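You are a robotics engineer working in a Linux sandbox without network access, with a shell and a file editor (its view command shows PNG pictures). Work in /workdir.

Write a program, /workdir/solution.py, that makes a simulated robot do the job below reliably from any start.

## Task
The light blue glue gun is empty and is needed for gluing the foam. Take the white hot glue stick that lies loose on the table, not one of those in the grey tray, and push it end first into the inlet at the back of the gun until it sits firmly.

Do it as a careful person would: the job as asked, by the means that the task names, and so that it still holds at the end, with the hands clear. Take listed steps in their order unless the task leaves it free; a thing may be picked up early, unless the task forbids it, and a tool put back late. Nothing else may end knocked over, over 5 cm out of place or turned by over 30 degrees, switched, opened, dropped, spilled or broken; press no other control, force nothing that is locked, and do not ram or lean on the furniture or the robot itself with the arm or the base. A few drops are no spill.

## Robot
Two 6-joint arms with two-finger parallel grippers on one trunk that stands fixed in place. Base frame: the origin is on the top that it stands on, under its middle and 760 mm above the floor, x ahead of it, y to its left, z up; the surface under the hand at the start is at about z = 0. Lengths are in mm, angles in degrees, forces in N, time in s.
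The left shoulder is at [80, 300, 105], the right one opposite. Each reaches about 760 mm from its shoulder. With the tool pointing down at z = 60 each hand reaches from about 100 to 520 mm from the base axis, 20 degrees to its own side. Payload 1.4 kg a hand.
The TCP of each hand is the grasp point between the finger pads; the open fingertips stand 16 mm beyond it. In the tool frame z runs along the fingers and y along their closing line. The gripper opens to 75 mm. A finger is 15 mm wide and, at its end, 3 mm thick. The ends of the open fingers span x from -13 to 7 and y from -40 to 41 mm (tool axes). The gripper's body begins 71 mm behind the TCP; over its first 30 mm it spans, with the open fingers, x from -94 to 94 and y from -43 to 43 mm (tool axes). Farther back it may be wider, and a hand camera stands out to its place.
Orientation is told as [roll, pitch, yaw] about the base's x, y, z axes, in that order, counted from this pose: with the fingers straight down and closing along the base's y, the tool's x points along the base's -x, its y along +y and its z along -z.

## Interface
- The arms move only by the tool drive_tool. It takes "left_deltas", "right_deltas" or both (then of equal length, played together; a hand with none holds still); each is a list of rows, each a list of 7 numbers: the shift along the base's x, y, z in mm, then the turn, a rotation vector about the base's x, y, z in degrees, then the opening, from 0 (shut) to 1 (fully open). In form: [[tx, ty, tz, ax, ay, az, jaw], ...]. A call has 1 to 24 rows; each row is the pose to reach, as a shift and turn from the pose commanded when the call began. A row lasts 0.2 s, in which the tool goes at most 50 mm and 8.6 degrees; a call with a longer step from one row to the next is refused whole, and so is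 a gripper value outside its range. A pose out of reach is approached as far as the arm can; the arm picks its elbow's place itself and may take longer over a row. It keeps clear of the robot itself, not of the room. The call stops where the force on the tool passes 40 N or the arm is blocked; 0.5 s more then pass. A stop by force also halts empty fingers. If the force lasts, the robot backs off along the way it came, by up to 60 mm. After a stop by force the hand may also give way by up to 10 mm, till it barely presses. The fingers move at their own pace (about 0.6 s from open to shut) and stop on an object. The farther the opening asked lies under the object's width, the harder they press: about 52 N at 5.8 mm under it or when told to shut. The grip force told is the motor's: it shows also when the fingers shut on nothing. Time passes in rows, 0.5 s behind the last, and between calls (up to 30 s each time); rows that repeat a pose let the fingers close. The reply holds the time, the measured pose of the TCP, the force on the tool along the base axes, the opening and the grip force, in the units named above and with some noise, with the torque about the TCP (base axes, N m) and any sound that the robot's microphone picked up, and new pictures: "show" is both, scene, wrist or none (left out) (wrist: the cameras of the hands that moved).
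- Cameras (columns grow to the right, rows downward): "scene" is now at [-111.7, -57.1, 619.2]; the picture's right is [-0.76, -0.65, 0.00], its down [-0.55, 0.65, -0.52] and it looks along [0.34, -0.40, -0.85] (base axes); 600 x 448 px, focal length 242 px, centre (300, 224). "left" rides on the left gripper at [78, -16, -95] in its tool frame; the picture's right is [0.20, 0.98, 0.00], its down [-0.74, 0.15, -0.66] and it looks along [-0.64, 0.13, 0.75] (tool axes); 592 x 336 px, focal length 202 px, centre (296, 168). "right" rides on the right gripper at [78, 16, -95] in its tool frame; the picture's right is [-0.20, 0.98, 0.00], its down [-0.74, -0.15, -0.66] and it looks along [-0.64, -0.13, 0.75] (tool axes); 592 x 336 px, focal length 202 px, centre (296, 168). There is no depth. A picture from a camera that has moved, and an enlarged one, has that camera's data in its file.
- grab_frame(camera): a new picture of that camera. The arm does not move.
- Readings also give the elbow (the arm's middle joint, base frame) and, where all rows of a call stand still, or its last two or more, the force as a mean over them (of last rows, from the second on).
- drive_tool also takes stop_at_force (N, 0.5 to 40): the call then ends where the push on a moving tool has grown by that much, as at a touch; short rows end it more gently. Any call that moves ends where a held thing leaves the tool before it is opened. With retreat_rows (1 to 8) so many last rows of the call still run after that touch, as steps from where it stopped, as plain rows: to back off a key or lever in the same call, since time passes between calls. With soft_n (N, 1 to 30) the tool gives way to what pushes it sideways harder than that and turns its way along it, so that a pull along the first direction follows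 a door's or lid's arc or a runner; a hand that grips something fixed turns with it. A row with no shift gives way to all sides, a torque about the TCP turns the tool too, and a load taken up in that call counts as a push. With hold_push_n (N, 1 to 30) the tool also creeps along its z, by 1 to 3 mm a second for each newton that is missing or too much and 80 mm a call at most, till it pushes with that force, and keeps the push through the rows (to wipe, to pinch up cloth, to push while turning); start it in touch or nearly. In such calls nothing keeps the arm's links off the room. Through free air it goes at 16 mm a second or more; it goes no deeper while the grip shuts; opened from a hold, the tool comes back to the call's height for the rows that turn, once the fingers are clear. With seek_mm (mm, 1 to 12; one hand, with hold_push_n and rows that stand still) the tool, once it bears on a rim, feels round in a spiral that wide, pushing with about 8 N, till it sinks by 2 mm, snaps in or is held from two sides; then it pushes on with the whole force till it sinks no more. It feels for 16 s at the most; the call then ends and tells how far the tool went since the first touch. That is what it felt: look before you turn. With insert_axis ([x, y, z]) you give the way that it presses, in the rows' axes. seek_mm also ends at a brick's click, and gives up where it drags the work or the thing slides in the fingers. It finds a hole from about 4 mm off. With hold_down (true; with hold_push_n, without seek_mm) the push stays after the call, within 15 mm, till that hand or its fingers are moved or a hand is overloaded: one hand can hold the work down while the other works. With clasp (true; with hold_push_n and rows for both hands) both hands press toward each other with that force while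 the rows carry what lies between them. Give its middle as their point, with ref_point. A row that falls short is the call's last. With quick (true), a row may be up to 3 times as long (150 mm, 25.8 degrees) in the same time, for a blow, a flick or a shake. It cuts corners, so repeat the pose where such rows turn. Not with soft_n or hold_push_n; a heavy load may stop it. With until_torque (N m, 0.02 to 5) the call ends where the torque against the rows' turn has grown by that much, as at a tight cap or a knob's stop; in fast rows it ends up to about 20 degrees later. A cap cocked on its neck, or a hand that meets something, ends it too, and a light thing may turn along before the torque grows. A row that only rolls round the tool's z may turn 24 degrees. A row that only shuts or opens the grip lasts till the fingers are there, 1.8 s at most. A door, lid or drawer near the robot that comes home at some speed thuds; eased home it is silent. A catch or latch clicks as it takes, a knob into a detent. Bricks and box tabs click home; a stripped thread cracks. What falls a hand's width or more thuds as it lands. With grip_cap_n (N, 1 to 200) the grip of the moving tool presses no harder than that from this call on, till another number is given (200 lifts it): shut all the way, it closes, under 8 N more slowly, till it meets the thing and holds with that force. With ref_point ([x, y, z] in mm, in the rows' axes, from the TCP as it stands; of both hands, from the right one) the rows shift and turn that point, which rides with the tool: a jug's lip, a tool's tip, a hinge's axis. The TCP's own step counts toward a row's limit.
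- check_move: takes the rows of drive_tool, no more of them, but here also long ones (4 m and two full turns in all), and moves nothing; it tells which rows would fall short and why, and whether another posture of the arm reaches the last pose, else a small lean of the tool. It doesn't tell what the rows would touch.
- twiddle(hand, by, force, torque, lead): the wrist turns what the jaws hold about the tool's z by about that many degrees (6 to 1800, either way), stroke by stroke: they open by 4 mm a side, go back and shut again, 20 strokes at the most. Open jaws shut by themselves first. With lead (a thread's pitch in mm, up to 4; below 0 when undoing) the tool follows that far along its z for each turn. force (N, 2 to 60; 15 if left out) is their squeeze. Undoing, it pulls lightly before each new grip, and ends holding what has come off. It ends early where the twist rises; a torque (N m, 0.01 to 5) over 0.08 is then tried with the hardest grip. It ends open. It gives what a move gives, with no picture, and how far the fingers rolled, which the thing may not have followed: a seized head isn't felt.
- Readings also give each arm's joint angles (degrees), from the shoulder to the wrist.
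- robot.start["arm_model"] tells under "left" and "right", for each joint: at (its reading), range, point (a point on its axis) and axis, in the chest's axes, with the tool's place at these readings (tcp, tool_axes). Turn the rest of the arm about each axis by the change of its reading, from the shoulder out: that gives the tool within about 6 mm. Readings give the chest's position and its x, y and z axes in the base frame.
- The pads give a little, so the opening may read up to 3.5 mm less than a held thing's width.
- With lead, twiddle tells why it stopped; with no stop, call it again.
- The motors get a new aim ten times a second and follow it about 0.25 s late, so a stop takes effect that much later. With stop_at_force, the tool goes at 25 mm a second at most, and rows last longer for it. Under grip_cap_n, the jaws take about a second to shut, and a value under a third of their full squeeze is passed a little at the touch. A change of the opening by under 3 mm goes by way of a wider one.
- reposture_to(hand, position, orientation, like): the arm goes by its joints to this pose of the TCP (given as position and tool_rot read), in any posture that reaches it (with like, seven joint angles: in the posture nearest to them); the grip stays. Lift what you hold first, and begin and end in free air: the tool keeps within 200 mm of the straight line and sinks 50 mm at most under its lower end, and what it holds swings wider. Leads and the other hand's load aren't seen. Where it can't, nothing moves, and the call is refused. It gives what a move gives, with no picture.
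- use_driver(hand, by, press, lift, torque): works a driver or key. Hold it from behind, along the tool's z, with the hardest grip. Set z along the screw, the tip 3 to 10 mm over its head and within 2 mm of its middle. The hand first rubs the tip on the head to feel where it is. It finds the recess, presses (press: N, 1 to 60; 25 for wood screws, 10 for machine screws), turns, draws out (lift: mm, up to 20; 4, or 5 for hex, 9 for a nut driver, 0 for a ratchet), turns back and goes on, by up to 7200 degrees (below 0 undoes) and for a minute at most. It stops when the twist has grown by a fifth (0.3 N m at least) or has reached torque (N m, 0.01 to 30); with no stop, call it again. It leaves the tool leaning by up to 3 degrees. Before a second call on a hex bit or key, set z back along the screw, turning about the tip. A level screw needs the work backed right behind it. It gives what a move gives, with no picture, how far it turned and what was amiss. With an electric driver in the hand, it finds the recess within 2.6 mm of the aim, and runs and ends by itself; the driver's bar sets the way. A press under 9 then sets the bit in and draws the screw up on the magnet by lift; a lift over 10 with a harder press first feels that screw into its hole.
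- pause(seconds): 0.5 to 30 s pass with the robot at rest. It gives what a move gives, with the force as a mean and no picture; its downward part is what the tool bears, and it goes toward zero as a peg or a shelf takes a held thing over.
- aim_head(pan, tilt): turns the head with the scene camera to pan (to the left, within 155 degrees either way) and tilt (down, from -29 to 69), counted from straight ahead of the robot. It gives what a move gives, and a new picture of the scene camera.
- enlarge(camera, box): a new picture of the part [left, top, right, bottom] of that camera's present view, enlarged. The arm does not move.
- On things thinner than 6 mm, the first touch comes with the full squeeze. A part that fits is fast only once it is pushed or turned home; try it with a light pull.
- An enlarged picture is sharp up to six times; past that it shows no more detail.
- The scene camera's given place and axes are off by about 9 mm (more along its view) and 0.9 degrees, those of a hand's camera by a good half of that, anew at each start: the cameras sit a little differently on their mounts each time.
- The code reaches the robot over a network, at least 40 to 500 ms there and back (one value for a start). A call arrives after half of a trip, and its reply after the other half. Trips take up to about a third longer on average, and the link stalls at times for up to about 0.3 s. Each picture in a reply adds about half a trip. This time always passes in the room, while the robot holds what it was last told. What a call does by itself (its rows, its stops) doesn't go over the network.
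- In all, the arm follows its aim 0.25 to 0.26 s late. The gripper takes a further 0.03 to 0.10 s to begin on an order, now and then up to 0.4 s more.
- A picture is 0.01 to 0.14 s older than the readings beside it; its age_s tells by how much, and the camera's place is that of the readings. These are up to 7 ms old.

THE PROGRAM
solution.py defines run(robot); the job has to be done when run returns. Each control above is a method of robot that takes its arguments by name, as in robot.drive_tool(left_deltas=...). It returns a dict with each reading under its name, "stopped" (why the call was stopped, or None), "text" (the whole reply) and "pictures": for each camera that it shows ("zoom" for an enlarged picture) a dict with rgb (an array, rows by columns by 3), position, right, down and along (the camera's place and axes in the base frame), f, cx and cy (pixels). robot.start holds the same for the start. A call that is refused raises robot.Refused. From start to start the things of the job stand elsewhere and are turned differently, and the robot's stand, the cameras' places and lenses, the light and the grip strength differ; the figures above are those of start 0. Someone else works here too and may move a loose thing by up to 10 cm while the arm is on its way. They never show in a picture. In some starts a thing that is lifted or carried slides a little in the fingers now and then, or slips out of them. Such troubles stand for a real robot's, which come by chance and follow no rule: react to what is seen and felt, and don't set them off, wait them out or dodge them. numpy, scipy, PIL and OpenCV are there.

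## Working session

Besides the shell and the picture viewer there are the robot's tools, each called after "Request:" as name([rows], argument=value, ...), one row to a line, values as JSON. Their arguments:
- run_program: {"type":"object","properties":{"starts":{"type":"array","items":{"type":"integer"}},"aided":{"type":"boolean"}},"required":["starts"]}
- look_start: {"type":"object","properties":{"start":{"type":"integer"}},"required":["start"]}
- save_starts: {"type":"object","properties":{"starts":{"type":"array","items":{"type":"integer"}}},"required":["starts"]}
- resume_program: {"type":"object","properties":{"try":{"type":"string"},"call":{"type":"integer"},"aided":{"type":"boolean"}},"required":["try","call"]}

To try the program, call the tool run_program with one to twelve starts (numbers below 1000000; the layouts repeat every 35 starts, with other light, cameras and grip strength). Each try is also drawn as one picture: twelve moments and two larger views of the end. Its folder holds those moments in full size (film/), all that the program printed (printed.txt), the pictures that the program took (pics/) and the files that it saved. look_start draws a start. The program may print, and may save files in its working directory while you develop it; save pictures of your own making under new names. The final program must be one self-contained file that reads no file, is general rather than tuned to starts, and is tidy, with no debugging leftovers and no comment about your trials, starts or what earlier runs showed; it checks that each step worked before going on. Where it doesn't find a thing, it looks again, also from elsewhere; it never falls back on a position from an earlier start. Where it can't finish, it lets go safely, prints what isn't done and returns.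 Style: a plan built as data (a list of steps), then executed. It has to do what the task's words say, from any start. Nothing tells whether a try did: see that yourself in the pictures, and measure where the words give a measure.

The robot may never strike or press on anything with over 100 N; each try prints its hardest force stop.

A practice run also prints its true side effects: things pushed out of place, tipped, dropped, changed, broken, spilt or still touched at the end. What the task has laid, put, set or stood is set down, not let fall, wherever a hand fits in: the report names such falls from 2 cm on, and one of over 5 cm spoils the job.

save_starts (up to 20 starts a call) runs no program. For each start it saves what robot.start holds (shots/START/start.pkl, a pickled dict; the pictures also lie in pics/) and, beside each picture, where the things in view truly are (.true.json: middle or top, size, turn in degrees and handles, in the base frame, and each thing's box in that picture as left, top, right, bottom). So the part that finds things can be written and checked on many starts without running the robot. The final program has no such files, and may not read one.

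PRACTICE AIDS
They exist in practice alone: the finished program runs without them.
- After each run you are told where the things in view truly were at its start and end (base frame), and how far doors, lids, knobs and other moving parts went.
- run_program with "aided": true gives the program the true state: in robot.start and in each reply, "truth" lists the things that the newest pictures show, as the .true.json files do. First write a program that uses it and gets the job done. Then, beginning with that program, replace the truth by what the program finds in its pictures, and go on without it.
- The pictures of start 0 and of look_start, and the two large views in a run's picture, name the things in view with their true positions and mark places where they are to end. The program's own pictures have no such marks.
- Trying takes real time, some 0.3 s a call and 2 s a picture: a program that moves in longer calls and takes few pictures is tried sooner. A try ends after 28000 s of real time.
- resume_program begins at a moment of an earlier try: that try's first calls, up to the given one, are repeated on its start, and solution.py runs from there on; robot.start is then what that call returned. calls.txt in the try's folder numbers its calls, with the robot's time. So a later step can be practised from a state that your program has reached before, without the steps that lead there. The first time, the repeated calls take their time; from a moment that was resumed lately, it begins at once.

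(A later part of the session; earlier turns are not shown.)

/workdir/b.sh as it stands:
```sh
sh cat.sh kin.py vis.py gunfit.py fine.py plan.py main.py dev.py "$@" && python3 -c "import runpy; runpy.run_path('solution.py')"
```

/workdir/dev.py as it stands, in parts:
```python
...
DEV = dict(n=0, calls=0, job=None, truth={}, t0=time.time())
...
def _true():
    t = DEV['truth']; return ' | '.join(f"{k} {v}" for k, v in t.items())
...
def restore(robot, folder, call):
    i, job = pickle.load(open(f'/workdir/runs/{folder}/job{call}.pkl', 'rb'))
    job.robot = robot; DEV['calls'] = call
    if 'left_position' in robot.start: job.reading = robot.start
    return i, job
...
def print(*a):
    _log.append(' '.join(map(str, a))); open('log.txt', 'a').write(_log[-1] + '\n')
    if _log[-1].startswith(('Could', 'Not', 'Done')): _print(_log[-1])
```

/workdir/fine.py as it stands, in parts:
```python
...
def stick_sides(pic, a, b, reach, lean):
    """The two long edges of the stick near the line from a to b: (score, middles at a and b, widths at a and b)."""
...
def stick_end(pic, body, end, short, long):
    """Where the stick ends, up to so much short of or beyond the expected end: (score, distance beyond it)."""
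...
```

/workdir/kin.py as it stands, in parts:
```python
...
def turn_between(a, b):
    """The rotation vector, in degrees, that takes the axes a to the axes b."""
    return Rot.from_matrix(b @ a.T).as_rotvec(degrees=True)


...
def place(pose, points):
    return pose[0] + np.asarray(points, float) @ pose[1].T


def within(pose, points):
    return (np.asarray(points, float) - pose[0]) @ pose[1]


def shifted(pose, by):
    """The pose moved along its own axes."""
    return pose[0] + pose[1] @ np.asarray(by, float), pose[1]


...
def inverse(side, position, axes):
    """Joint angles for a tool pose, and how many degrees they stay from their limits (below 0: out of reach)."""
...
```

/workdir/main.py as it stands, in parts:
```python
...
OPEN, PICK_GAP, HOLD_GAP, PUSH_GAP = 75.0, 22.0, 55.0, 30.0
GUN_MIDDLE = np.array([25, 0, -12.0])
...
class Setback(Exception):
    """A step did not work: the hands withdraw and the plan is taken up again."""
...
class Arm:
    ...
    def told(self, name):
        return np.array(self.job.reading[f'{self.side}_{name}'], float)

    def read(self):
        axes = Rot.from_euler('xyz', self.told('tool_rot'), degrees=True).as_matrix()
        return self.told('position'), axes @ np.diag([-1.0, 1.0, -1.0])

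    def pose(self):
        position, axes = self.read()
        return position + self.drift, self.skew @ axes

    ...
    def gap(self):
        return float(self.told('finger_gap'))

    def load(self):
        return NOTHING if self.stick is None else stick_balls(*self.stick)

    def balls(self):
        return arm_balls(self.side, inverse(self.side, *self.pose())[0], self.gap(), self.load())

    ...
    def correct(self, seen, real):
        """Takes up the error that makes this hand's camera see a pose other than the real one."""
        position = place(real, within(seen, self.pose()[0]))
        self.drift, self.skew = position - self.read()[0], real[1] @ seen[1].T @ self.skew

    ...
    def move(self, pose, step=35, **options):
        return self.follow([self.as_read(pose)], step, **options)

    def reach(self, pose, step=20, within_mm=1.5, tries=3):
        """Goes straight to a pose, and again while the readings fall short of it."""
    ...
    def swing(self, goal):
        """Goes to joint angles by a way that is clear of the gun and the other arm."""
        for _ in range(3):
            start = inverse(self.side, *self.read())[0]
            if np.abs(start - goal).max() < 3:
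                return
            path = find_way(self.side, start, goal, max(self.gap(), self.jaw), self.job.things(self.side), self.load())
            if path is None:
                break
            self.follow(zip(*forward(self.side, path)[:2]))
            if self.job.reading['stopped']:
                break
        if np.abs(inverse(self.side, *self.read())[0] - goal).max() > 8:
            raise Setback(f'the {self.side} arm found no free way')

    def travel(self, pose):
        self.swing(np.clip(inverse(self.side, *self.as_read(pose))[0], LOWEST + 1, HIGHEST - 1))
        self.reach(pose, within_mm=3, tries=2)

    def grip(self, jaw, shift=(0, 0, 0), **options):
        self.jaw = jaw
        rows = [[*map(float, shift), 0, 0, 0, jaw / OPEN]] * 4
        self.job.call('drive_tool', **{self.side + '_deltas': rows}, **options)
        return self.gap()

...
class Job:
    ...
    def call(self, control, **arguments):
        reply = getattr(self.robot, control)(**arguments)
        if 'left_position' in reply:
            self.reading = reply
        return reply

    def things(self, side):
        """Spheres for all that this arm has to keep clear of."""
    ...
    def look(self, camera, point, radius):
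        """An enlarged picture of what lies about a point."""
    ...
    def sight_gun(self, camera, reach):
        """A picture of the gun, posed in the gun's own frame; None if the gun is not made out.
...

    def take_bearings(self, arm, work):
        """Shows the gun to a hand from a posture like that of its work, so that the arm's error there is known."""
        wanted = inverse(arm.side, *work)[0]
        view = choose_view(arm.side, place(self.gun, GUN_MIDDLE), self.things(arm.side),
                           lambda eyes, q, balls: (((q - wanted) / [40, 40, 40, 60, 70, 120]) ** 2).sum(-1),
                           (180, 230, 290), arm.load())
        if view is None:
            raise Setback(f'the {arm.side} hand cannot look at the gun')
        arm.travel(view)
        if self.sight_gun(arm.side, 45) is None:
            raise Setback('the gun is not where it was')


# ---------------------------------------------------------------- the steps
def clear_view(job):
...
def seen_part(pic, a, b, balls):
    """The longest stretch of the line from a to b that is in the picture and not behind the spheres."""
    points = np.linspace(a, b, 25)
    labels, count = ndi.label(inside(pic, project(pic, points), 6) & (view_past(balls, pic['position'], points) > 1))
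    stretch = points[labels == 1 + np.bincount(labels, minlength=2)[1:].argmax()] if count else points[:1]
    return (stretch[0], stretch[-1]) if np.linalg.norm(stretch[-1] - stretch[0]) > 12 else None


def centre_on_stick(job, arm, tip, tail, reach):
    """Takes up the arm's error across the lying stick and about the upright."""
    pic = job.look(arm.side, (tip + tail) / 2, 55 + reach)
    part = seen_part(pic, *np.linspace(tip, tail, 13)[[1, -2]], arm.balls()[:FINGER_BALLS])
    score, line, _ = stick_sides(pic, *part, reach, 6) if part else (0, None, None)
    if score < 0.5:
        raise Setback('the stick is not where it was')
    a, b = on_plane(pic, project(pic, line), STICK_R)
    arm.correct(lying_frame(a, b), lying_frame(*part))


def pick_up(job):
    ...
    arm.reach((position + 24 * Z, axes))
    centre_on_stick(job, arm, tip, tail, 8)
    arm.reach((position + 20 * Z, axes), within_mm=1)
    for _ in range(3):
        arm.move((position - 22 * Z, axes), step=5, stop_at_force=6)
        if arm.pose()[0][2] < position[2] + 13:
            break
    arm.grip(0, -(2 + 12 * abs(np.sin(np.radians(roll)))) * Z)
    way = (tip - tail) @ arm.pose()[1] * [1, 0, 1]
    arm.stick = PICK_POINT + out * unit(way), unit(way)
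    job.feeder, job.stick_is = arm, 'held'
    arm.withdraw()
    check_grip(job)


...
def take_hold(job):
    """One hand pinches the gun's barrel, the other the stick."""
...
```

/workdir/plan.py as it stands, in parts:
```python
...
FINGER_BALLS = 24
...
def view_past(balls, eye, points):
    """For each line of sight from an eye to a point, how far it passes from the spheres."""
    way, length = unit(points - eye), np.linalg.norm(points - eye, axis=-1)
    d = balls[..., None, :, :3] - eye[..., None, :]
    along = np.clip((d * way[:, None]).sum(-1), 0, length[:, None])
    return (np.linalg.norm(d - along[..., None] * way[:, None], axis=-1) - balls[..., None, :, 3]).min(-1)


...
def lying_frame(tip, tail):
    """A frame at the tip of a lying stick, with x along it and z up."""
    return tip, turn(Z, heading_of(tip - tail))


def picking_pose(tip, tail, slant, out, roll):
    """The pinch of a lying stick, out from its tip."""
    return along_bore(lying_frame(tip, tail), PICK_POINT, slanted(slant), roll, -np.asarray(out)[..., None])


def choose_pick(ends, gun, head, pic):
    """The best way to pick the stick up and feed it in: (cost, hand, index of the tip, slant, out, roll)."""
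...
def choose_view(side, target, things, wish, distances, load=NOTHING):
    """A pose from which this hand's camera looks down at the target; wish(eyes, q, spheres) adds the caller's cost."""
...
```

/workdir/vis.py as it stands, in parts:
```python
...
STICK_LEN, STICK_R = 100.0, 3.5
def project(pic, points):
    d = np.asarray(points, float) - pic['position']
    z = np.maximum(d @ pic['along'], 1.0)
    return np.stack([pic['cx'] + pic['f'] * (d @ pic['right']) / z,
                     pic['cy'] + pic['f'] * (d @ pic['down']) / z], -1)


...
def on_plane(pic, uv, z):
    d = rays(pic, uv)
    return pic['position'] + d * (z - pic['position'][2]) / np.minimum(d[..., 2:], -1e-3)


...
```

View /workdir/my/m.png

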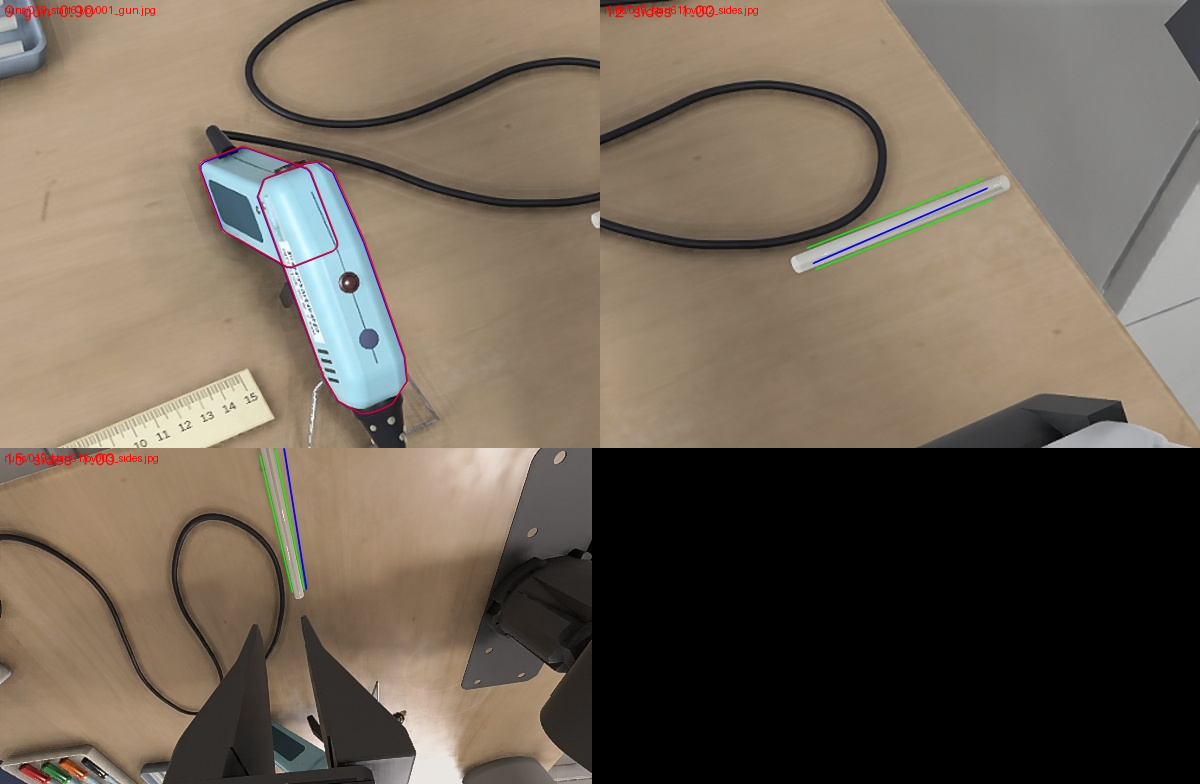

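```bash
cd /workdir && python3 - <<'E'
s=open('main.py').read()
a=s.index("def centre_on_stick"); b=s.index("    for _ in range(3):\n        arm.move((position - 22")
s=s[:a]+'''def centre_on_stick(job, arm, ends, reach, lean):
    """Takes up the arm's error by what its camera sees of the lying stick."""
    pic, fingers = job.look(arm.side, ends.mean(0), 60 + reach), arm.balls()[:FINGER_BALLS]
    part = seen_part(pic, *np.linspace(*ends, 13)[[1, -2]], fingers)
    score, line, _ = stick_sides(pic, *part, reach, lean) if part else (0, None, None)
    if score < 0.5:
        raise Setback('the stick is not where it was')
    seen, real = lying_frame(*on_plane(pic, project(pic, line), STICK_R)), lying_frame(*part)
    ends = place(seen, within(real, ends))
    score, beyond = max((score, sign * beyond) for sign, end in ((1, 0), (-1, 1))
                        for score, beyond in [stick_end(pic, ends[1 - end], ends[end], reach, reach)]
                        if view_past(fingers, pic['position'], ends)[end] > 3 or end == 0)
    arm.correct(shifted(seen, beyond * (score > 0.6) * X), real)


def pick_up(job):
    _, side, k, slant, out, roll = choose_pick(job.ends, job.gun, job.head['position'], job.table)
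    arm, ends = job.arms[side], job.ends[[k, 1 - k]]
    position, axes = picking_pose(*ends, slant, out, roll)
    arm.jaw = PICK_GAP
    job.go_and_face(arm, ends.mean(0), (position, axes))
    centre_on_stick(job, arm, ends, 32, 10)
    arm.travel((position + 55 * Z, axes))
    arm.way_out = position + 55 * Z, axes
    centre_on_stick(job, arm, ends, 14, 6)
    arm.reach((position + 24 * Z, axes))
    centre_on_stick(job, arm, ends, 8, 4)
    arm.reach((position + 20 * Z, axes), within_mm=1)
'''+s[b:]
s=s.replace("way = (tip - tail) @ arm.pose()[1] * [1, 0, 1]","way = (ends[0] - ends[1]) @ arm.pose()[1] * [1, 0, 1]")
a=s.index("    def take_bearings"); b=s.index("# ---------------------------------------------------------------- the steps")
s=s[:a]+'''    def go_and_face(self, arm, target, work):
        """Shows a target to a hand from a posture like that of its work, where the arm's error is much the same."""
        wanted = inverse(arm.side, *work)[0]
        view = choose_view(arm.side, target, self.things(arm.side),
                           lambda eyes, q, balls: (((q - wanted) / [40, 40, 40, 60, 70, 120]) ** 2).sum(-1),
                           (230, 270, 320), arm.load())
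        if view is None:
            raise Setback(f'the {arm.side} hand cannot look there')
        arm.travel(view)

    def take_bearings(self, arm, work):
        self.go_and_face(arm, place(self.gun, GUN_MIDDLE), work)
        if self.sight_gun(arm.side, 45) is None:
            raise Setback('the gun is not where it was')


'''+s[b:]
open('main.py','w').write(s)
E
sh b.sh
```

```text
(no output)
```

Request:
run_program(starts=[61], aided=true)

```text
start 61: the program ran to its end; ended at 101 s after 81 calls; force stops 0; side effects: glue gun is still touched; glue stick is still touched; picture: runs/020_start61/film.png
truly, at the start (base frame, mm): hot glue stick middle [240.0, -391.0, 3.0], turned -178.0 degrees; glue gun inlet top [227.0, -201.0, 69.0], turned 30.0 degrees; bamboo board middle [361.0, 284.0, 8.0], turned -97.0 degrees; card fence middle [300.0, 300.0, 16.0], turned -126.0 degrees; felt pen middle [301.0, 237.0, 21.0], turned -37.0 degrees; long foam slab middle [565.0, 270.0, 11.0], turned -96.0 degrees; foam crumb middle [545.0, 398.0, 3.0], turned -25.0 degrees; pen cap middle [254.0, 174.0, 22.0], turned -37.0 degrees; foam crumb middle [508.0, 152.0, 3.0], turned -75.0 degrees; craft chick middle [581.0, 436.0, 38.0], turned -104.0 degrees; small foam block middle [538.0, 85.0, 11.0], turned -81.0 degrees; card offcut middle [438.0, 45.0, 0.0], turned -70.0 degrees; foam egg middle [552.0, 515.0, 27.0], turned -160.0 degrees; card offcut middle [410.0, 36.0, 0.0], turned 0.0 degrees; foam wing middle [660.0, 346.0, 5.0], turned -110.0 degrees; foam wing middle [667.0, 311.0, 5.0], turned 75.0 degrees
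truly, at the end (base frame, mm): hot glue stick middle [278.0, -197.0, 105.0], turned 101.0 degrees; glue gun inlet top [227.0, -201.0, 69.0], turned 31.0 degrees; glue gun middle [246.0, -200.0, 54.0], turned -177.0 degrees; glue gun trigger middle [238.0, -200.0, 30.0], turned to -0.0 degrees (shut 0.0, open 24.0); wire stand middle [183.0, -203.0, 9.0], turned to 0.0 degrees (shut 0.0, open 125.0); ruler middle [212.0, -90.0, 1.0], turned -87.0 degrees; glue gun cord middle [358.0, -329.0, 6.0]; drip tile middle [330.0, -25.0, 3.0], turned -107.0 degrees; glue stick tray middle [455.0, -85.0, 8.0], turned -94.0 degrees; card offcut middle [410.0, 36.0, 0.0], turned 0.0 degrees; felt pen middle [541.0, -109.0, 9.0], turned 179.0 degrees; felt pen middle [570.0, -114.0, 9.0], turned 180.0 degrees; pen tray middle [585.0, -115.0, 8.0], turned -90.0 degrees; pen cap middle [600.0, -167.0, 10.0], turned -180.0 degrees; glue gun plug middle [558.0, -370.0, 45.0], turned -90.0 degrees; felt pen middle [600.0, -110.0, 9.0], turned -180.0 degrees
truly, parts that move: glue gun trigger turns from 0 (shut) to 24 (open) degrees: -0 at the start, -0 to -0 on the way, -0 at the end; wire stand turns from 0 (shut) to 125 (open) degrees: -0 at the start, -0 to -0 on the way, 0 at the end; socket switch turns from -11 (shut) to 11 (open) degrees: -11 at the start, -11 to -11 on the way, -11 at the end
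```

```bash
cd /workdir && cat runs/020_start61/log.txt | sed -n '18,200p' | cut -c1-170
```

```text
    way right [  1. -36.  81.  85.  -1.   0.] [ -3. -23. 123.  74.  -5. -77.] 17
    sides 1.00 off [10.5  7.7] w [6.8 7.4] len 83
    end 0.95 5.3
    end 0.92 -3.3
    bias right [-8.7  5.3  0. ] [ 0.  0. -2.]
    way right [ -3. -23. 123.  74.  -5. -77.] [ -4. -19. 135.  64.  -8. -97.] 5
    sides 1.00 off [3.  2.7] w [7.  7.3] len 83
    end 0.87 0.5
    end 0.93 1.4
    bias right [-6.   5.9  0. ] [ 0.   0.  -1.7]
    sides 1.00 off [0.3 0.5] w [7.  7.3] len 83
    end 0.93 0.0
    end 0.95 2.8
    bias right [-5.5  5.9  0. ] [ 0.   0.  -1.8]
    ! 23 ["stopped in row 5 (right hand): the force on the tool changed by as much as was asked; the commanded pose now lies on the row's line, as far along as the tool g
    grip right 0 5.4 at [ 238.7 -373.6   20.1]
== bring it behind the inlet (call 25, t 33.6, real 39) stick [240.0, -389.0, 53.0] | gun ([245.0, -200.0, 53.0], -177.0, 0)
    views [('scene', -15), ('left', -58)]
    way right [ -4. -19. 135.  64.  -8. -97.] [ -6. -19. 109.  81.  25. -23.] 11
    gun share 0.80 shift [3.4 3.2 4. ] turn [ 0.2 -0.8  1.1]
    bias right [-9.   3.5 -3.4] [-0.2  0.8 -3. ]
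    way right [ -6. -19. 109.  81.  25. -23.] [  4. -10. 111.  53.  30.  -6.] 7
== line it up with the inlet (call 30, t 41.4, real 48) stick [336.0, -195.0, 143.0] | gun ([245.0, -200.0, 53.0], -177.0, 0)
    gun share 0.89 shift [-0.6  0.4  0.9] turn [ 0.5 -0.3  0.4]
    way left [ -2. -35.  81.  84.   1.  -1.] [-35.  19. 103.  28. -56. -74.] 22
    gun share 0.87 shift [ 0.5 -2.4  8.6] turn [-1.5  0.7 -1.3]
    bias left [-4.2  1.9 -4.7] [ 1.5 -0.7  1.3]
    sides 1.00 off [1.  1.1] w [7.2 7.1] len 20
    sides 1.00 off [2.  2.2] w [7.4 7.3] len 34
    end 0.66 -5.0
    end 0.91 -4.1
  stick tip [-39.   -0.3  -2.7] way [-0.2  0.8] stick [336.0, -195.0, 143.0] | gun ([245.0, -200.0, 53.0], -177.0, 0)
    gun share 0.86 shift [-0.1 -0.1  0. ] turn [-0.1 -0.2  0.1]
    bias left [-3.6  1.8 -4.6] [ 1.6 -0.5  1.2]
    gun share 0.89 shift [-0.7  0.3  1. ] turn [ 0.5 -0.4  0.4]
    sides 1.00 off [0.  0.1] w [7.5 7.2] len 35
    sides 1.00 off [0.7 0.9] w [7.2 7.1] len 35
    end 0.96 -0.9
    end 0.80 -1.2
  stick tip [-23.1   1.3  -0.7] way [-0.2  0.1] stick [321.0, -198.0, 135.0] | gun ([245.0, -200.0, 53.0], -177.0, 0)
    gun share 0.90 shift [-0.6  0.3  0.9] turn [ 0.5 -0.3  0.4]
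    gun share 0.86 shift [ 0.1 -0.1 -0.1] turn [ 0.1  0.  -0. ]
    bias left [-3.8  2.  -4.5] [ 1.5 -0.5  1.3]
    sides 1.00 off [0.1 0. ] w [7.2 7.2] len 36
    sides 1.00 off [0.2 0.2] w [7.4 7.5] len 36
    end 0.69 -0.7
    end 0.88 0.1
  stick tip [-11.5  -0.4  -0.7] way [ 0.2 -0.1] stick [311.0, -196.0, 129.0] | gun ([245.0, -200.0, 53.0], -177.0, 0)
== feed it in (call 45, t 56.9, real 66) stick [307.0, -196.0, 125.0] | gun ([245.0, -200.0, 53.0], -177.0, 0)
    gun share 0.90 shift [ 0.1  0.1 -0. ] turn [-0.  -0.   0.1]
    bias left [-3.6  1.8 -4.5] [ 1.5 -0.5  1.2]
    gun share 0.89 shift [-0.5  0.2  0.8] turn [ 0.5 -0.3  0.4]
    sides 1.00 off [0.4 0.4] w [7.4 7.5] len 36
    sides 1.00 off [0.6 0.6] w [7.2 7.1] len 36
  stick tip [-5.6 -0.5 -0.8] way [-0.  -0.2] stick [307.0, -196.0, 125.0] | gun ([245.0, -200.0, 53.0], -177.0, 0)
  advance [8.2 0.5] [8.2 0.1 0.4]
    gun share 0.88 shift [-0.6  0.1  0.8] turn [ 0.6 -0.3  0.3]
    gun share 0.89 shift [0.1 0.1 0.1] turn [-0.  0.  0.]
    bias left [-3.6  1.7 -4.5] [ 1.6 -0.5  1.1]
    sides 1.00 off [0.2 0.2] w [7.2 7.2] len 28
    sides 1.00 off [0.3 0.3] w [7.6 7.4] len 28
  stick tip [8.2 0.2 0.6] way [0.4 0. ] stick [295.0, -197.0, 118.0] | gun ([245.0, -200.0, 53.0], -177.0, 0)
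  advance [27.1  0.9] [27.1 -1.2  0.1]
    grip right 22.0 21.6 at [ 273.7 -199.   121.9]
== take hold of gun and stick (call 61, t 73.6, real 84) stick [277.0, -197.0, 104.0] | gun ([245.0, -200.0, 53.0], -177.0, 0)
    team 0.9 right [ 70.   -7.5 180. ] [ 10. 100.]
    way right [ -2. -26. 121.  61.  33. -12.] [ 51. -42. 120.  75. -26.  42.] 22
    gun share 1.00 shift [-6.6  3.5 -0.6] turn [ 0.5  0.5 -0.9]
    bias right [-2.9 -0.3 -3.2] [-0.7  0.3 -2.1]
    way right [ 51. -42. 120.  75. -26.  42.] [ 81. -46. 141.  73. -42.  73.] 13
    gun share 0.76 shift [-5.7 -0.6 -2.3] turn [ 0.2  1.  -0.1]
    bias right [ 2.7  0.2 -2.6] [-0.9 -0.6 -2. ]
    grip right 0 26.9 at [ 196.2 -196.8   57.6]
    way left [-35.  20. 102.  28. -56. -74.] [-43.  13. 111.  16. -41. -65.] 4
    gun share 0.73 shift [0.6 1.3 0.4] turn [-0.6 -0.6  0.9]
    bias left [-2.2 -0.1 -3.9] [2.1 0.  0.2]
    way left [-43.  13. 111.  15. -42. -65.] [-41.  38. 112. -69. -61. -60.] 21
    grip left 0 5.7 at [ 301.3 -190.1  120.6]
```

View /workdir/runs/020_start61/film.png

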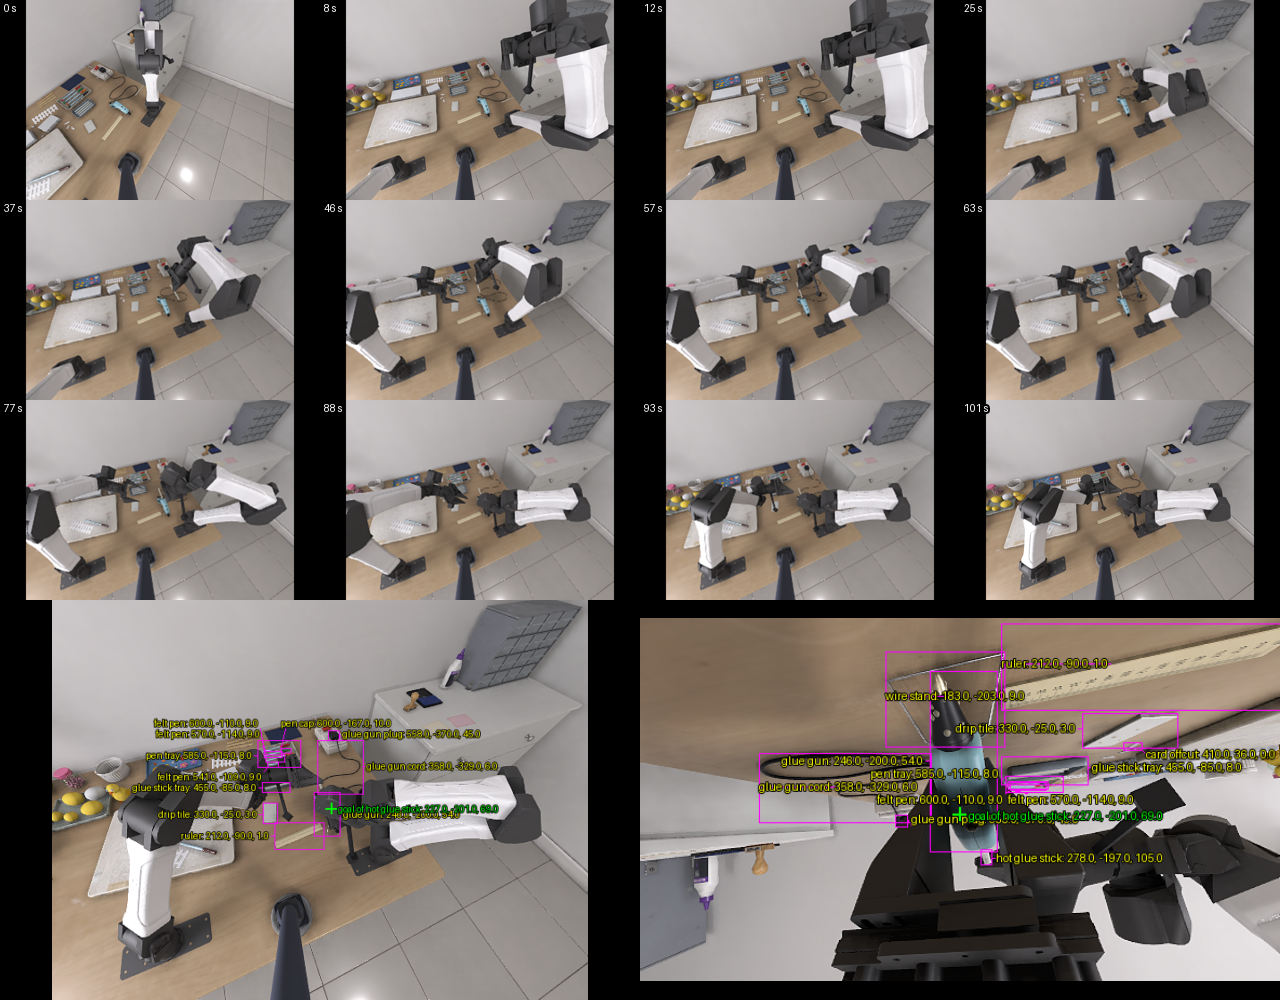

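```bash
cd /workdir && grep '!' runs/020_start61/log.txt; cat > x1.py <<'E'
def run(robot):
    i, job = restore(robot, '020_start61', 61)
    take_hold(job)
    pickle.dump((0, job.arms['left'].drift, job.arms['right'].drift), open('d.pkl','wb'))
    P, H = job.pusher, job.holder; ax = job.gun[1][:,0]
    p0, h0 = P.pose(), H.pose()
    def show(tag):
        r = job.call('enlarge', camera='scene', box=[250,150,400,262])
        G = job.gun[1]
        print(tag, 'P', (P.pose()[0]-p0[0])@G, turn_between(p0[1],P.pose()[1])@G, 'F', P.told('wrist_force')@G, 'H', (H.pose()[0]-h0[0])@G, turn_between(h0[1],H.pose()[1])@G, 'F', H.told('wrist_force')@G, P.gap(), _true())
    show('0')
    for k in range(12):
        P.grip(0, 4*ax); show(f'+{4*k+4}')
    for k in range(8):
        P.grip(0, -7*ax); show(f'{48-7*k-7}')
E
sh b.sh x1.py
```

```text
    ! 23 ["stopped in row 5 (right hand): the force on the tool changed by as much as was asked; the commanded pose now lies on the row's line, as far along as the tool got"]
```

Request:
resume_program(try="020_start61", call=61, aided=true)

```text
start 61: the program ran to its end; ended at 135 s after 61 calls; force stops 0; side effects: glue gun is still touched; glue stick is still touched; picture: runs/021_start61/film.png
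truly, at the start (base frame, mm): hot glue stick middle [240.0, -391.0, 3.0], turned -178.0 degrees; glue gun inlet top [227.0, -201.0, 69.0], turned 30.0 degrees; bamboo board middle [361.0, 284.0, 8.0], turned -97.0 degrees; card fence middle [300.0, 300.0, 16.0], turned -126.0 degrees; felt pen middle [301.0, 237.0, 21.0], turned -37.0 degrees; long foam slab middle [565.0, 270.0, 11.0], turned -96.0 degrees; foam crumb middle [545.0, 398.0, 3.0], turned -25.0 degrees; pen cap middle [254.0, 174.0, 22.0], turned -37.0 degrees; foam crumb middle [508.0, 152.0, 3.0], turned -75.0 degrees; craft chick middle [581.0, 436.0, 38.0], turned -104.0 degrees; small foam block middle [538.0, 85.0, 11.0], turned -81.0 degrees; card offcut middle [438.0, 45.0, 0.0], turned -70.0 degrees; foam egg middle [552.0, 515.0, 27.0], turned -160.0 degrees; card offcut middle [410.0, 36.0, 0.0], turned 0.0 degrees; foam wing middle [660.0, 346.0, 5.0], turned -110.0 degrees; foam wing middle [667.0, 311.0, 5.0], turned 75.0 degrees
truly, at the end (base frame, mm): glue gun inlet top [232.0, -194.0, 76.0], turned 31.0 degrees; glue gun middle [251.0, -192.0, 61.0], turned -179.0 degrees; wire stand middle [190.0, -190.0, 14.0], turned to 0.0 degrees (shut 0.0, open 125.0); ruler middle [212.0, -90.0, 1.0], turned -87.0 degrees; glue gun cord middle [359.0, -326.0, 7.0]; hot glue stick middle [430.0, -85.0, 7.0], turned -5.0 degrees; drip tile middle [330.0, -25.0, 3.0], turned -107.0 degrees; glue stick tray middle [455.0, -85.0, 8.0], turned -94.0 degrees; card offcut middle [410.0, 36.0, 0.0], turned 0.0 degrees; felt pen middle [541.0, -109.0, 9.0], turned 179.0 degrees; pen cap middle [570.0, -171.0, 10.0], turned 180.0 degrees; card offcut middle [438.0, 45.0, 0.0], turned -70.0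 degrees; felt pen middle [570.0, -114.0, 9.0], turned 180.0 degrees; card offcut middle [466.0, 36.0, 0.0], turned 70.0 degrees; pen tray middle [585.0, -115.0, 8.0], turned -90.0 degrees; pen cap middle [600.0, -167.0, 10.0], turned -180.0 degrees
truly, parts that move: socket switch turns from -11 (shut) to 11 (open) degrees: -11 at the start, -11 to -11 on the way, -11 at the end; wire stand turns from 0 (shut) to 125 (open) degrees: -0 at the start, -0 to 0.1 on the way, 0 at the end; glue gun trigger turns from 0 (shut) to 24 (open) degrees: -0 at the start, -0 to -0 on the way, -0 at the end
```

```bash
cd /workdir && cat runs/021_start61/log.txt | cut -c1-260
```

```text
    team 0.9 right [ 70.   -7.5 180. ] [ 10. 100.]
    way right [ -2. -26. 122.  61.  33. -12.] [ 51. -42. 120.  75. -26.  42.] 22
    gun share 1.00 shift [-6.9  3.5 -0.8] turn [ 0.8  0.5 -0.7]
    bias right [-2.7  0.4 -2.9] [-1.   0.3 -2.3]
    way right [ 51. -42. 120.  75. -26.  41.] [ 81. -46. 141.  72. -42.  73.] 13
    gun share 0.75 shift [-5.8 -0.1 -2. ] turn [ 0.1  0.8 -0.1]
    bias right [ 3.   0.4 -2.2] [-1.1 -0.5 -2.2]
    grip right 0 26.7 at [ 196.8 -195.8   58.2]
    way left [-35.  20. 103.  27. -56. -74.] [-43.  13. 111.  16. -41. -65.] 4
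    gun share 0.78 shift [-0.4  0.9 -0.2] turn [-0.4 -0.3  0.6]
    bias left [-1.9  0.4 -3.7] [ 1.9 -0.2  0.5]
    way left [-43.  13. 110.  16. -42. -65.] [-41.  38. 112. -68. -61. -60.] 21
    grip left 0 5.6 at [ 301.2 -191.4  119.5]
0 P [0. 0. 0.] [0. 0. 0.] F [-0.9  0.6 -1.1] H [0. 0. 0.] [0. 0. 0.] F [ 0.5 -0.   0.9] 5.6 stick [275.0, -196.0, 102.0] | gun ([245.0, -199.0, 54.0], -177.0, 0)
    grip left 0 5.6 at [ 300.3 -191.2  118.8]
+4 P [ 1.1 -0.2 -0. ] [-0.1 -0.   0.3] F [-2.3  1.8 -1. ] H [0.4 0.4 0. ] [ 0.  -0.1  0.2] F [0.  0.1 1.4] 5.6 stick [275.0, -196.0, 102.0] | gun ([245.0, -199.0, 54.0], -177.0, 0)
    grip left 0 5.6 at [ 299.2 -191.1  118.2]
+8 P [ 2.4 -0.4  0.1] [0.1 0.  0.8] F [-4.8 -0.9  0.2] H [ 0.7  0.7 -0.1] [ 0.1 -0.1  0.6] F [0.8 0.7 0.7] 5.6 stick [275.0, -196.0, 102.0] | gun ([245.0, -199.0, 54.0], -177.0, 0)
    grip left 0 5.6 at [ 298.  -191.6  118. ]
+12 P [3.5 0.1 0.7] [0.2 0.2 1.6] F [-5.8 -1.1 -0.5] H [ 1.1  1.5 -0.1] [ 0.3 -0.2  0.7] F [1.1 0.  1.8] 5.6 stick [274.0, -196.0, 102.0] | gun ([244.0, -200.0, 54.0], -177.0, 1)
    grip left 0 5.6 at [ 296.5 -192.   118.3]
+16 P [4.5 0.5 1.8] [0.3 0.3 2.3] F [-7.5 -1.  -2.2] H [ 1.5  1.9 -0. ] [ 0.3 -0.2  0.8] F [1.8 1.2 2.8] 5.6 stick [273.0, -196.0, 102.0] | gun ([244.0, -200.0, 54.0], -177.0, 1)
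    grip left 0 5.6 at [ 295.2 -192.4  117.9]
+20 P [5.8 0.8 2.2] [0.3 0.5 2.8] F [-8.3 -0.9 -1.6] H [1.6 2.2 0.1] [ 0.4 -0.3  0.9] F [2.1 0.5 3. ] 5.6 stick [273.0, -197.0, 101.0] | gun ([244.0, -201.0, 54.0], -177.0, 1)
    grip left 0 5.6 at [ 293.7 -193.   117.6]
+24 P [7.2 1.4 2.9] [0.3 0.8 3.5] F [-8.7 -1.6 -2.2] H [1.9 2.6 0.1] [ 0.4 -0.4  0.9] F [2.4 1.4 3.8] 5.6 stick [272.0, -197.0, 101.0] | gun ([244.0, -201.0, 54.0], -177.0, 1)
    grip left 0 5.6 at [ 291.9 -193.5  117. ]
+28 P [9.  1.8 3.5] [0.5 1.  4.1] F [-10.7  -1.2  -2.9] H [1.9 2.7 0.2] [ 0.4 -0.4  0.9] F [3.3 1.7 4.1] 5.6 stick [270.0, -197.0, 100.0] | gun ([243.0, -201.0, 54.0], -177.0, 1)
    grip left 0 5.6 at [ 290.8 -193.9  116.4]
+32 P [10.3  2.2  3.6] [0.4 1.1 4.6] F [-10.1  -2.9  -1. ] H [2.1 2.7 0.3] [ 0.5 -0.4  0.8] F [1.6 1.6 3.6] 5.6 stick [270.0, -198.0, 100.0] | gun ([243.0, -201.0, 54.0], -177.0, 1)
    grip left 0 5.5 at [ 289.6 -194.8  116. ]
+36 P [11.5  3.1  4. ] [0.3 1.2 5.4] F [-11.7  -3.4  -0. ] H [2.2 2.8 0.4] [ 0.5 -0.4  0.7] F [2.5 2.3 5.4] 5.5 stick [269.0, -198.0, 100.0] | gun ([243.0, -201.0, 54.0], -177.0, 1)
    grip left 0 5.5 at [ 288.3 -194.9  115.6]
+40 P [12.8  3.1  4.5] [0.3 1.3 6. ] F [-11.9  -2.4  -0.4] H [2.3 2.9 0.4] [ 0.6 -0.5  0.6] F [1.5 1.8 4.5] 5.5 stick [268.0, -198.0, 99.0] | gun ([243.0, -201.0, 54.0], -177.0, 1)
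    grip left 0 5.5 at [ 287.5 -195.3  115.3]
+44 P [13.6  3.5  4.7] [0.3 1.3 6.5] F [-11.9  -2.1  -0.2] H [2.3 2.9 0.3] [ 0.6 -0.5  0.6] F [1.4 1.5 5.1] 5.5 stick [267.0, -198.0, 99.0] | gun ([243.0, -201.0, 54.0], -177.0, 1)
    grip left 0 5.5 at [ 286.2 -195.8  114.8]
+48 P [15.   4.   5.1] [0.1 1.4 7.4] F [-13.7  -1.8  -0.2] H [2.4 3.  0.4] [ 0.6 -0.5  0.6] F [2.2 2.9 5.8] 5.5 stick [266.0, -199.0, 99.0] | gun ([243.0, -201.0, 53.0], -177.0, 1)
    grip left 0 5.5 at [ 287.5 -195.8  115. ]
41 P [13.8  4.   4.5] [0.1 1.2 6.9] F [-6.4 -1.9  1.7] H [2.5 3.  0.5] [ 0.6 -0.5  0.6] F [1.7 1.9 4.4] 5.5 stick [266.0, -199.0, 98.0] | gun ([243.0, -202.0, 53.0], -177.0, 0)
    grip left 0 5.5 at [ 289.5 -195.9  115.6]
34 P [11.9  4.2  3.8] [0.1 1.1 5.7] F [-3.3  0.6  2.4] H [2.5 2.9 0.5] [ 0.6 -0.5  0.4] F [1.5 1.4 3.4] 5.5 stick [266.0, -199.0, 98.0] | gun ([243.0, -202.0, 53.0], -177.0, 0)
    grip left 0 5.5 at [ 290.4 -195.6  115.9]
27 P [11.   3.9  3.5] [0.2 1.  4.2] F [-0.6 -1.1  3.9] H [2.2 1.1 0.4] [ 0.2 -0.5 -0.4] F [ 0.8 -0.6  3.3] 5.5 stick [266.0, -198.0, 99.0] | gun ([243.0, -200.0, 54.0], -177.0, 0)
    grip left 0 5.5 at [ 293.1 -194.7  116. ]
20 P [8.7 3.1 2. ] [0.3 1.1 3.1] F [ 0.3 -0.8  2.8] H [2.2 1.  0.3] [ 0.1 -0.5 -0.5] F [ 0.8 -0.8  2.2] 5.5 stick [267.0, -198.0, 99.0] | gun ([243.0, -200.0, 54.0], -178.0, 1)
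    grip left 0 5.5 at [ 294.5 -193.5  117.7]
13 P [6.5 1.9 2.5] [0.6 1.1 2.1] F [1.  1.  1.1] H [ 1.  -1.2  0.5] [-0.3 -0.2 -1.2] F [ 1.  -0.8  1.5] 5.5 stick [267.0, -197.0, 99.0] | gun ([244.0, -198.0, 54.0], -178.0, 1)
    grip left 0 5.5 at [ 297.9 -192.3  120.2]
6 P [2.3 0.8 2.5] [0.9 0.9 0.8] F [ 3.6 -1.6  2.8] H [-2.  -5.3  0.3] [-1.2  0.4 -2.3] F [-0.1 -0.4 -0.9] 5.5 stick [270.0, -195.0, 102.0] | gun ([247.0, -195.0, 57.0], -179.0, 3)
    grip left 0 5.5 at [ 299.6 -191.5  122.6]
-1 P [-0.5  0.1  3.4] [1.2 1.  0.2] F [ 3.8  0.1 -0.3] H [-3.7 -7.1  0.3] [-1.5  0.9 -2.8] F [-0.8 -1.2 -0.5] 5.5 stick [271.0, -194.0, 104.0] | gun ([249.0, -193.0, 58.0], -179.0, 4)
    grip left 0 5.5 at [ 302.3 -191.6  125.1]
-8 P [-4.2  0.2  3.9] [ 1.5  1.5 -0.5] F [ 5.3 -0.6  2.7] H [-6.9 -8.2  0.1] [-1.5  1.6 -3.2] F [-2.  -1.  -1.9] 5.5 stick [273.0, -194.0, 106.0] | gun ([251.0, -192.0, 61.0], -179.0, 4)
```

```bash
cd /workdir
cat > x1.py <<'E'
def run(robot):
    i, job = restore(robot, '020_start61', 61)
    take_hold(job)
    P, H = job.pusher, job.holder; ax = job.gun[1][:,0]
    p0, h0 = P.pose(), H.pose()
    def show(tag):
        r = job.call('enlarge', camera='scene', box=[250,150,400,262])
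        G = job.gun[1]; t = DEV['truth']
        d = 50 - (np.array(t['gun'][0]) + [15, 0, 41] - t['stick']) @ ax
        print(tag, 'P', (P.pose()[0]-p0[0])@G, turn_between(p0[1],P.pose()[1])@G, 'F', P.told('wrist_force')@G, 'H', (H.pose()[0]-h0[0])@G, P.gap(), t['gun'], f'depth {d:.1f}')
    show('0')
    for k in range(26):
        x = (P.pose()[0]-p0[0])@ax
        P.move((p0[0] + (x+(3 if k<20 else -9))*ax, p0[1]), step=4); show(k)
        if job.reading['stopped']: break
E
sh b.sh x1.py
```

```text
(no output)
```

Request:
resume_program(try="020_start61", call=61, aided=true)

```text
start 61: the program ran to its end; ended at 137 s after 73 calls; force stops 0; side effects: glue gun is still touched; glue stick is still touched; picture: runs/022_start61/film.png
truly, at the start (base frame, mm): hot glue stick middle [240.0, -391.0, 3.0], turned -178.0 degrees; glue gun inlet top [227.0, -201.0, 69.0], turned 30.0 degrees; bamboo board middle [361.0, 284.0, 8.0], turned -97.0 degrees; card fence middle [300.0, 300.0, 16.0], turned -126.0 degrees; felt pen middle [301.0, 237.0, 21.0], turned -37.0 degrees; long foam slab middle [565.0, 270.0, 11.0], turned -96.0 degrees; foam crumb middle [545.0, 398.0, 3.0], turned -25.0 degrees; pen cap middle [254.0, 174.0, 22.0], turned -37.0 degrees; foam crumb middle [508.0, 152.0, 3.0], turned -75.0 degrees; craft chick middle [581.0, 436.0, 38.0], turned -104.0 degrees; small foam block middle [538.0, 85.0, 11.0], turned -81.0 degrees; card offcut middle [438.0, 45.0, 0.0], turned -70.0 degrees; foam egg middle [552.0, 515.0, 27.0], turned -160.0 degrees; card offcut middle [410.0, 36.0, 0.0], turned 0.0 degrees; foam wing middle [660.0, 346.0, 5.0], turned -110.0 degrees; foam wing middle [667.0, 311.0, 5.0],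 turned 75.0 degrees
truly, at the end (base frame, mm): hot glue stick middle [267.0, -195.0, 98.0], turned 85.0 degrees; glue gun inlet top [226.0, -198.0, 69.0], turned 31.0 degrees; glue gun middle [245.0, -197.0, 54.0], turned -177.0 degrees; glue gun trigger middle [237.0, -197.0, 30.0], turned to -0.0 degrees (shut 0.0, open 24.0); wire stand middle [182.0, -200.0, 9.0], turned to -0.0 degrees (shut 0.0, open 125.0); ruler middle [212.0, -90.0, 1.0], turned -87.0 degrees; glue gun cord middle [358.0, -328.0, 6.0]; hot glue stick middle [430.0, -85.0, 7.0], turned -5.0 degrees; drip tile middle [330.0, -25.0, 3.0], turned -107.0 degrees; hot glue stick middle [446.0, -87.0, 7.0], turned -4.0 degrees; glue stick tray middle [455.0, -85.0, 8.0], turned -94.0 degrees; hot glue stick middle [462.0, -85.0, 7.0], turned -3.0 degrees; hot glue stick middle [478.0, -87.0, 7.0], turned -5.0 degrees; felt pen middle [541.0, -109.0, 9.0], turned 179.0 degrees; pen cap middle [570.0, -171.0, 10.0], turned 180.0 degrees; felt pen middle [570.0, -114.0, 9.0], turned 180.0 degrees
truly, parts that move: glue gun trigger turns from 0 (shut) to 24 (open) degrees: -0 at the start, -0 to -0 on the way, -0 at the end; wire stand turns from 0 (shut) to 125 (open) degrees: -0 at the start, -0 to -0 on the way, -0 at the end
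```

```bash
cd /workdir && tail -n 30 runs/022_start61/log.txt | cut -c1-260
```

```text
    bias left [-0.2  1.9 -3.8] [1.9 0.1 0.7]
    way left [-43.  13. 110.  16. -41. -65.] [-42.  38. 112. -68. -61. -59.] 21
    grip left 0 5.6 at [ 301.6 -191.3  119.3]
0 P [0. 0. 0.] [0. 0. 0.] F [ 0.3 -2.6  1.3] H [0. 0. 0.] 5.6 ([245.0, -200.0, 54.0], -177.0, 0) depth 33.7
0 P [ 0.5 -0.   0.1] [-0.  -0.   0.2] F [-1.6  0.5 -0.9] H [0.4 0.2 0. ] 5.6 ([245.0, -200.0, 54.0], -177.0, 0) depth 33.7
1 P [ 1.5  0.2 -0.3] [-0.1 -0.   0.4] F [-3.5 -1.1  0. ] H [0.7 0.6 0. ] 5.6 ([245.0, -200.0, 53.0], -177.0, 0) depth 33.9
2 P [ 2.5 -0.2  0.5] [0.2 0.  0.6] F [-2.7 -4.2 -0.4] H [ 0.8  0.7 -0. ] 5.6 ([244.0, -200.0, 53.0], -177.0, 0) depth 33.1
3 P [ 3.  -0.2  1.1] [-0.1  0.2  0.7] F [-6.   0.9 -2.5] H [ 0.8  0.8 -0. ] 5.6 ([244.0, -200.0, 53.0], -177.0, 0) depth 33.1
4 P [3.9 0.4 0.8] [0.1 0.3 0.4] F [-4.  -5.7  0.8] H [1. 1. 0.] 5.6 ([244.0, -200.0, 53.0], -177.0, 0) depth 33.1
5 P [5.4 0.8 1.3] [0.1 0.4 0.3] F [-5.4 -5.3  0.8] H [1.7 1.3 0.3] 5.6 ([244.0, -201.0, 53.0], -177.0, 0) depth 34.5
6 P [6.4 1.  1.1] [0.3 0.3 0.3] F [-7.5 -3.1  1.6] H [1.9 1.6 0.2] 5.6 ([244.0, -201.0, 53.0], -177.0, 0) depth 35.3
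7 P [6.8 0.5 1. ] [0.5 0.4 0.6] F [-8.7  0.1 -0.3] H [1.9 1.6 0.3] 5.6 ([244.0, -201.0, 53.0], -177.0, 0) depth 35.3
8 P [7.4 0.7 1.2] [0.  0.3 0.6] F [-9.5  0.5 -0.3] H [1.9 1.6 0.3] 5.6 ([244.0, -201.0, 53.0], -177.0, 0) depth 36.7
9 P [8.1 0.7 1. ] [0.2 0.1 0.6] F [-9.2 -0.3  2.2] H [1.9 1.6 0.3] 5.6 ([244.0, -201.0, 53.0], -177.0, 0) depth 36.7
10 P [8.1 0.7 1.1] [0.1 0.1 0.4] F [-8.1 -0.2  2.1] H [1.9 1.6 0.3] 5.6 ([244.0, -201.0, 53.0], -177.0, 0) depth 36.7
11 P [9.4 0.5 1. ] [-0.2 -0.   0.6] F [-11.8   1.7   1.4] H [2.  1.7 0.4] 5.6 ([244.0, -201.0, 53.0], -177.0, 0) depth 37.5
12 P [10.2  0.2  0.4] [-0.1  0.1  0.6] F [-11.    0.7   3.8] H [2.  1.7 0.4] 5.6 ([243.0, -201.0, 53.0], -177.0, 0) depth 37.3
13 P [10.8  0.2  0.4] [0.1 0.2 0.5] F [-12.2   0.9   3.9] H [2.1 1.7 0.4] 5.6 ([243.0, -201.0, 53.0], -177.0, 0) depth 37.3
14 P [11.8  0.7  1. ] [0.1 0.2 0.3] F [-11.9  -0.4   2. ] H [2.2 1.7 0.3] 5.6 ([243.0, -201.0, 53.0], -177.0, 0) depth 38.1
15 P [13.2  0.6  0.4] [0.2 0.2 0.5] F [-13.5  -1.2   5.5] H [2.2 1.7 0.4] 5.6 ([243.0, -201.0, 53.0], -177.0, 0) depth 39.5
16 P [15.   0.6  0.7] [0.2 0.2 0.2] F [-13.8   2.    3.4] H [2.4 1.6 0.4] 5.6 ([243.0, -201.0, 53.0], -177.0, 0) depth 40.3
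17 P [15.6  0.6  0.7] [0.3 0.2 0.3] F [-16.    1.3   3.6] H [2.4 1.6 0.4] 5.6 ([243.0, -201.0, 53.0], -177.0, 0) depth 41.7
18 P [16.9  0.6  0.6] [-0.1  0.3  0.7] F [-15.8  -0.1   4.6] H [2.5 1.6 0.4] 5.6 ([243.0, -201.0, 53.0], -177.0, 0) depth 41.7
19 P [18.2  1.1  0.7] [0.2 0.1 0.6] F [-16.3  -2.6   3.8] H [2.6 1.6 0.4] 5.6 ([243.0, -201.0, 53.0], -177.0, 0) depth 42.5
20 P [15.7  1.3 -0.3] [-0.2 -0.3 -1.1] F [-9.5  1.3  7.4] H [2.7 1.6 0.5] 5.6 ([243.0, -201.0, 53.0], -177.0, 0) depth 41.7
21 P [13.3  0.5 -0.5] [-0.2 -0.3 -1.1] F [-5.9  2.3  7.5] H [2.6 1.1 0.4] 5.6 ([243.0, -200.0, 53.0], -177.0, 0) depth 41.7
22 P [10.3 -1.8 -2.2] [-0.3 -0.4 -1.3] F [-3.6  5.1  6.5] H [1.6 0.3 0.5] 5.6 ([243.0, -199.0, 53.0], -177.0, 0) depth 41.7
23 P [ 9.2 -2.7 -2.4] [ 0.1 -0.5 -2. ] F [-1.6  4.2  4.1] H [ 1.3 -0.6  0.4] 5.6 ([244.0, -198.0, 53.0], -176.0, 0) depth 42.5
24 P [ 7.8 -2.8 -1.9] [-0.  -0.5 -2.2] F [1.1 5.2 0.8] H [ 1.1 -0.8  0.4] 5.6 ([244.0, -198.0, 53.0], -176.0, 0) depth 42.5
25 P [ 6.  -3.3 -1.9] [ 0.1 -0.3 -1.9] F [0.7 2.3 1. ] H [ 0.2 -2.3  0.5] 5.6 ([245.0, -197.0, 54.0], -177.0, 1) depth 42.5
```

```bash
cd /workdir && sed -i 's/range(26)/range(30)/; s/(3 if k<20 else -9)/(7 if k<20 and not back else -12)/; s/    show(.0.)/    show("0"); back = False/; s/        if job.reading\[.stopped.\]: break/        back = back or P.told("wrist_force")@ax < -31\n        if job.reading["stopped"] or (back and P.told("wrist_force")@ax > 3): break/' x1.py && sh b.sh x1.py
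```

```text
(no output)
```

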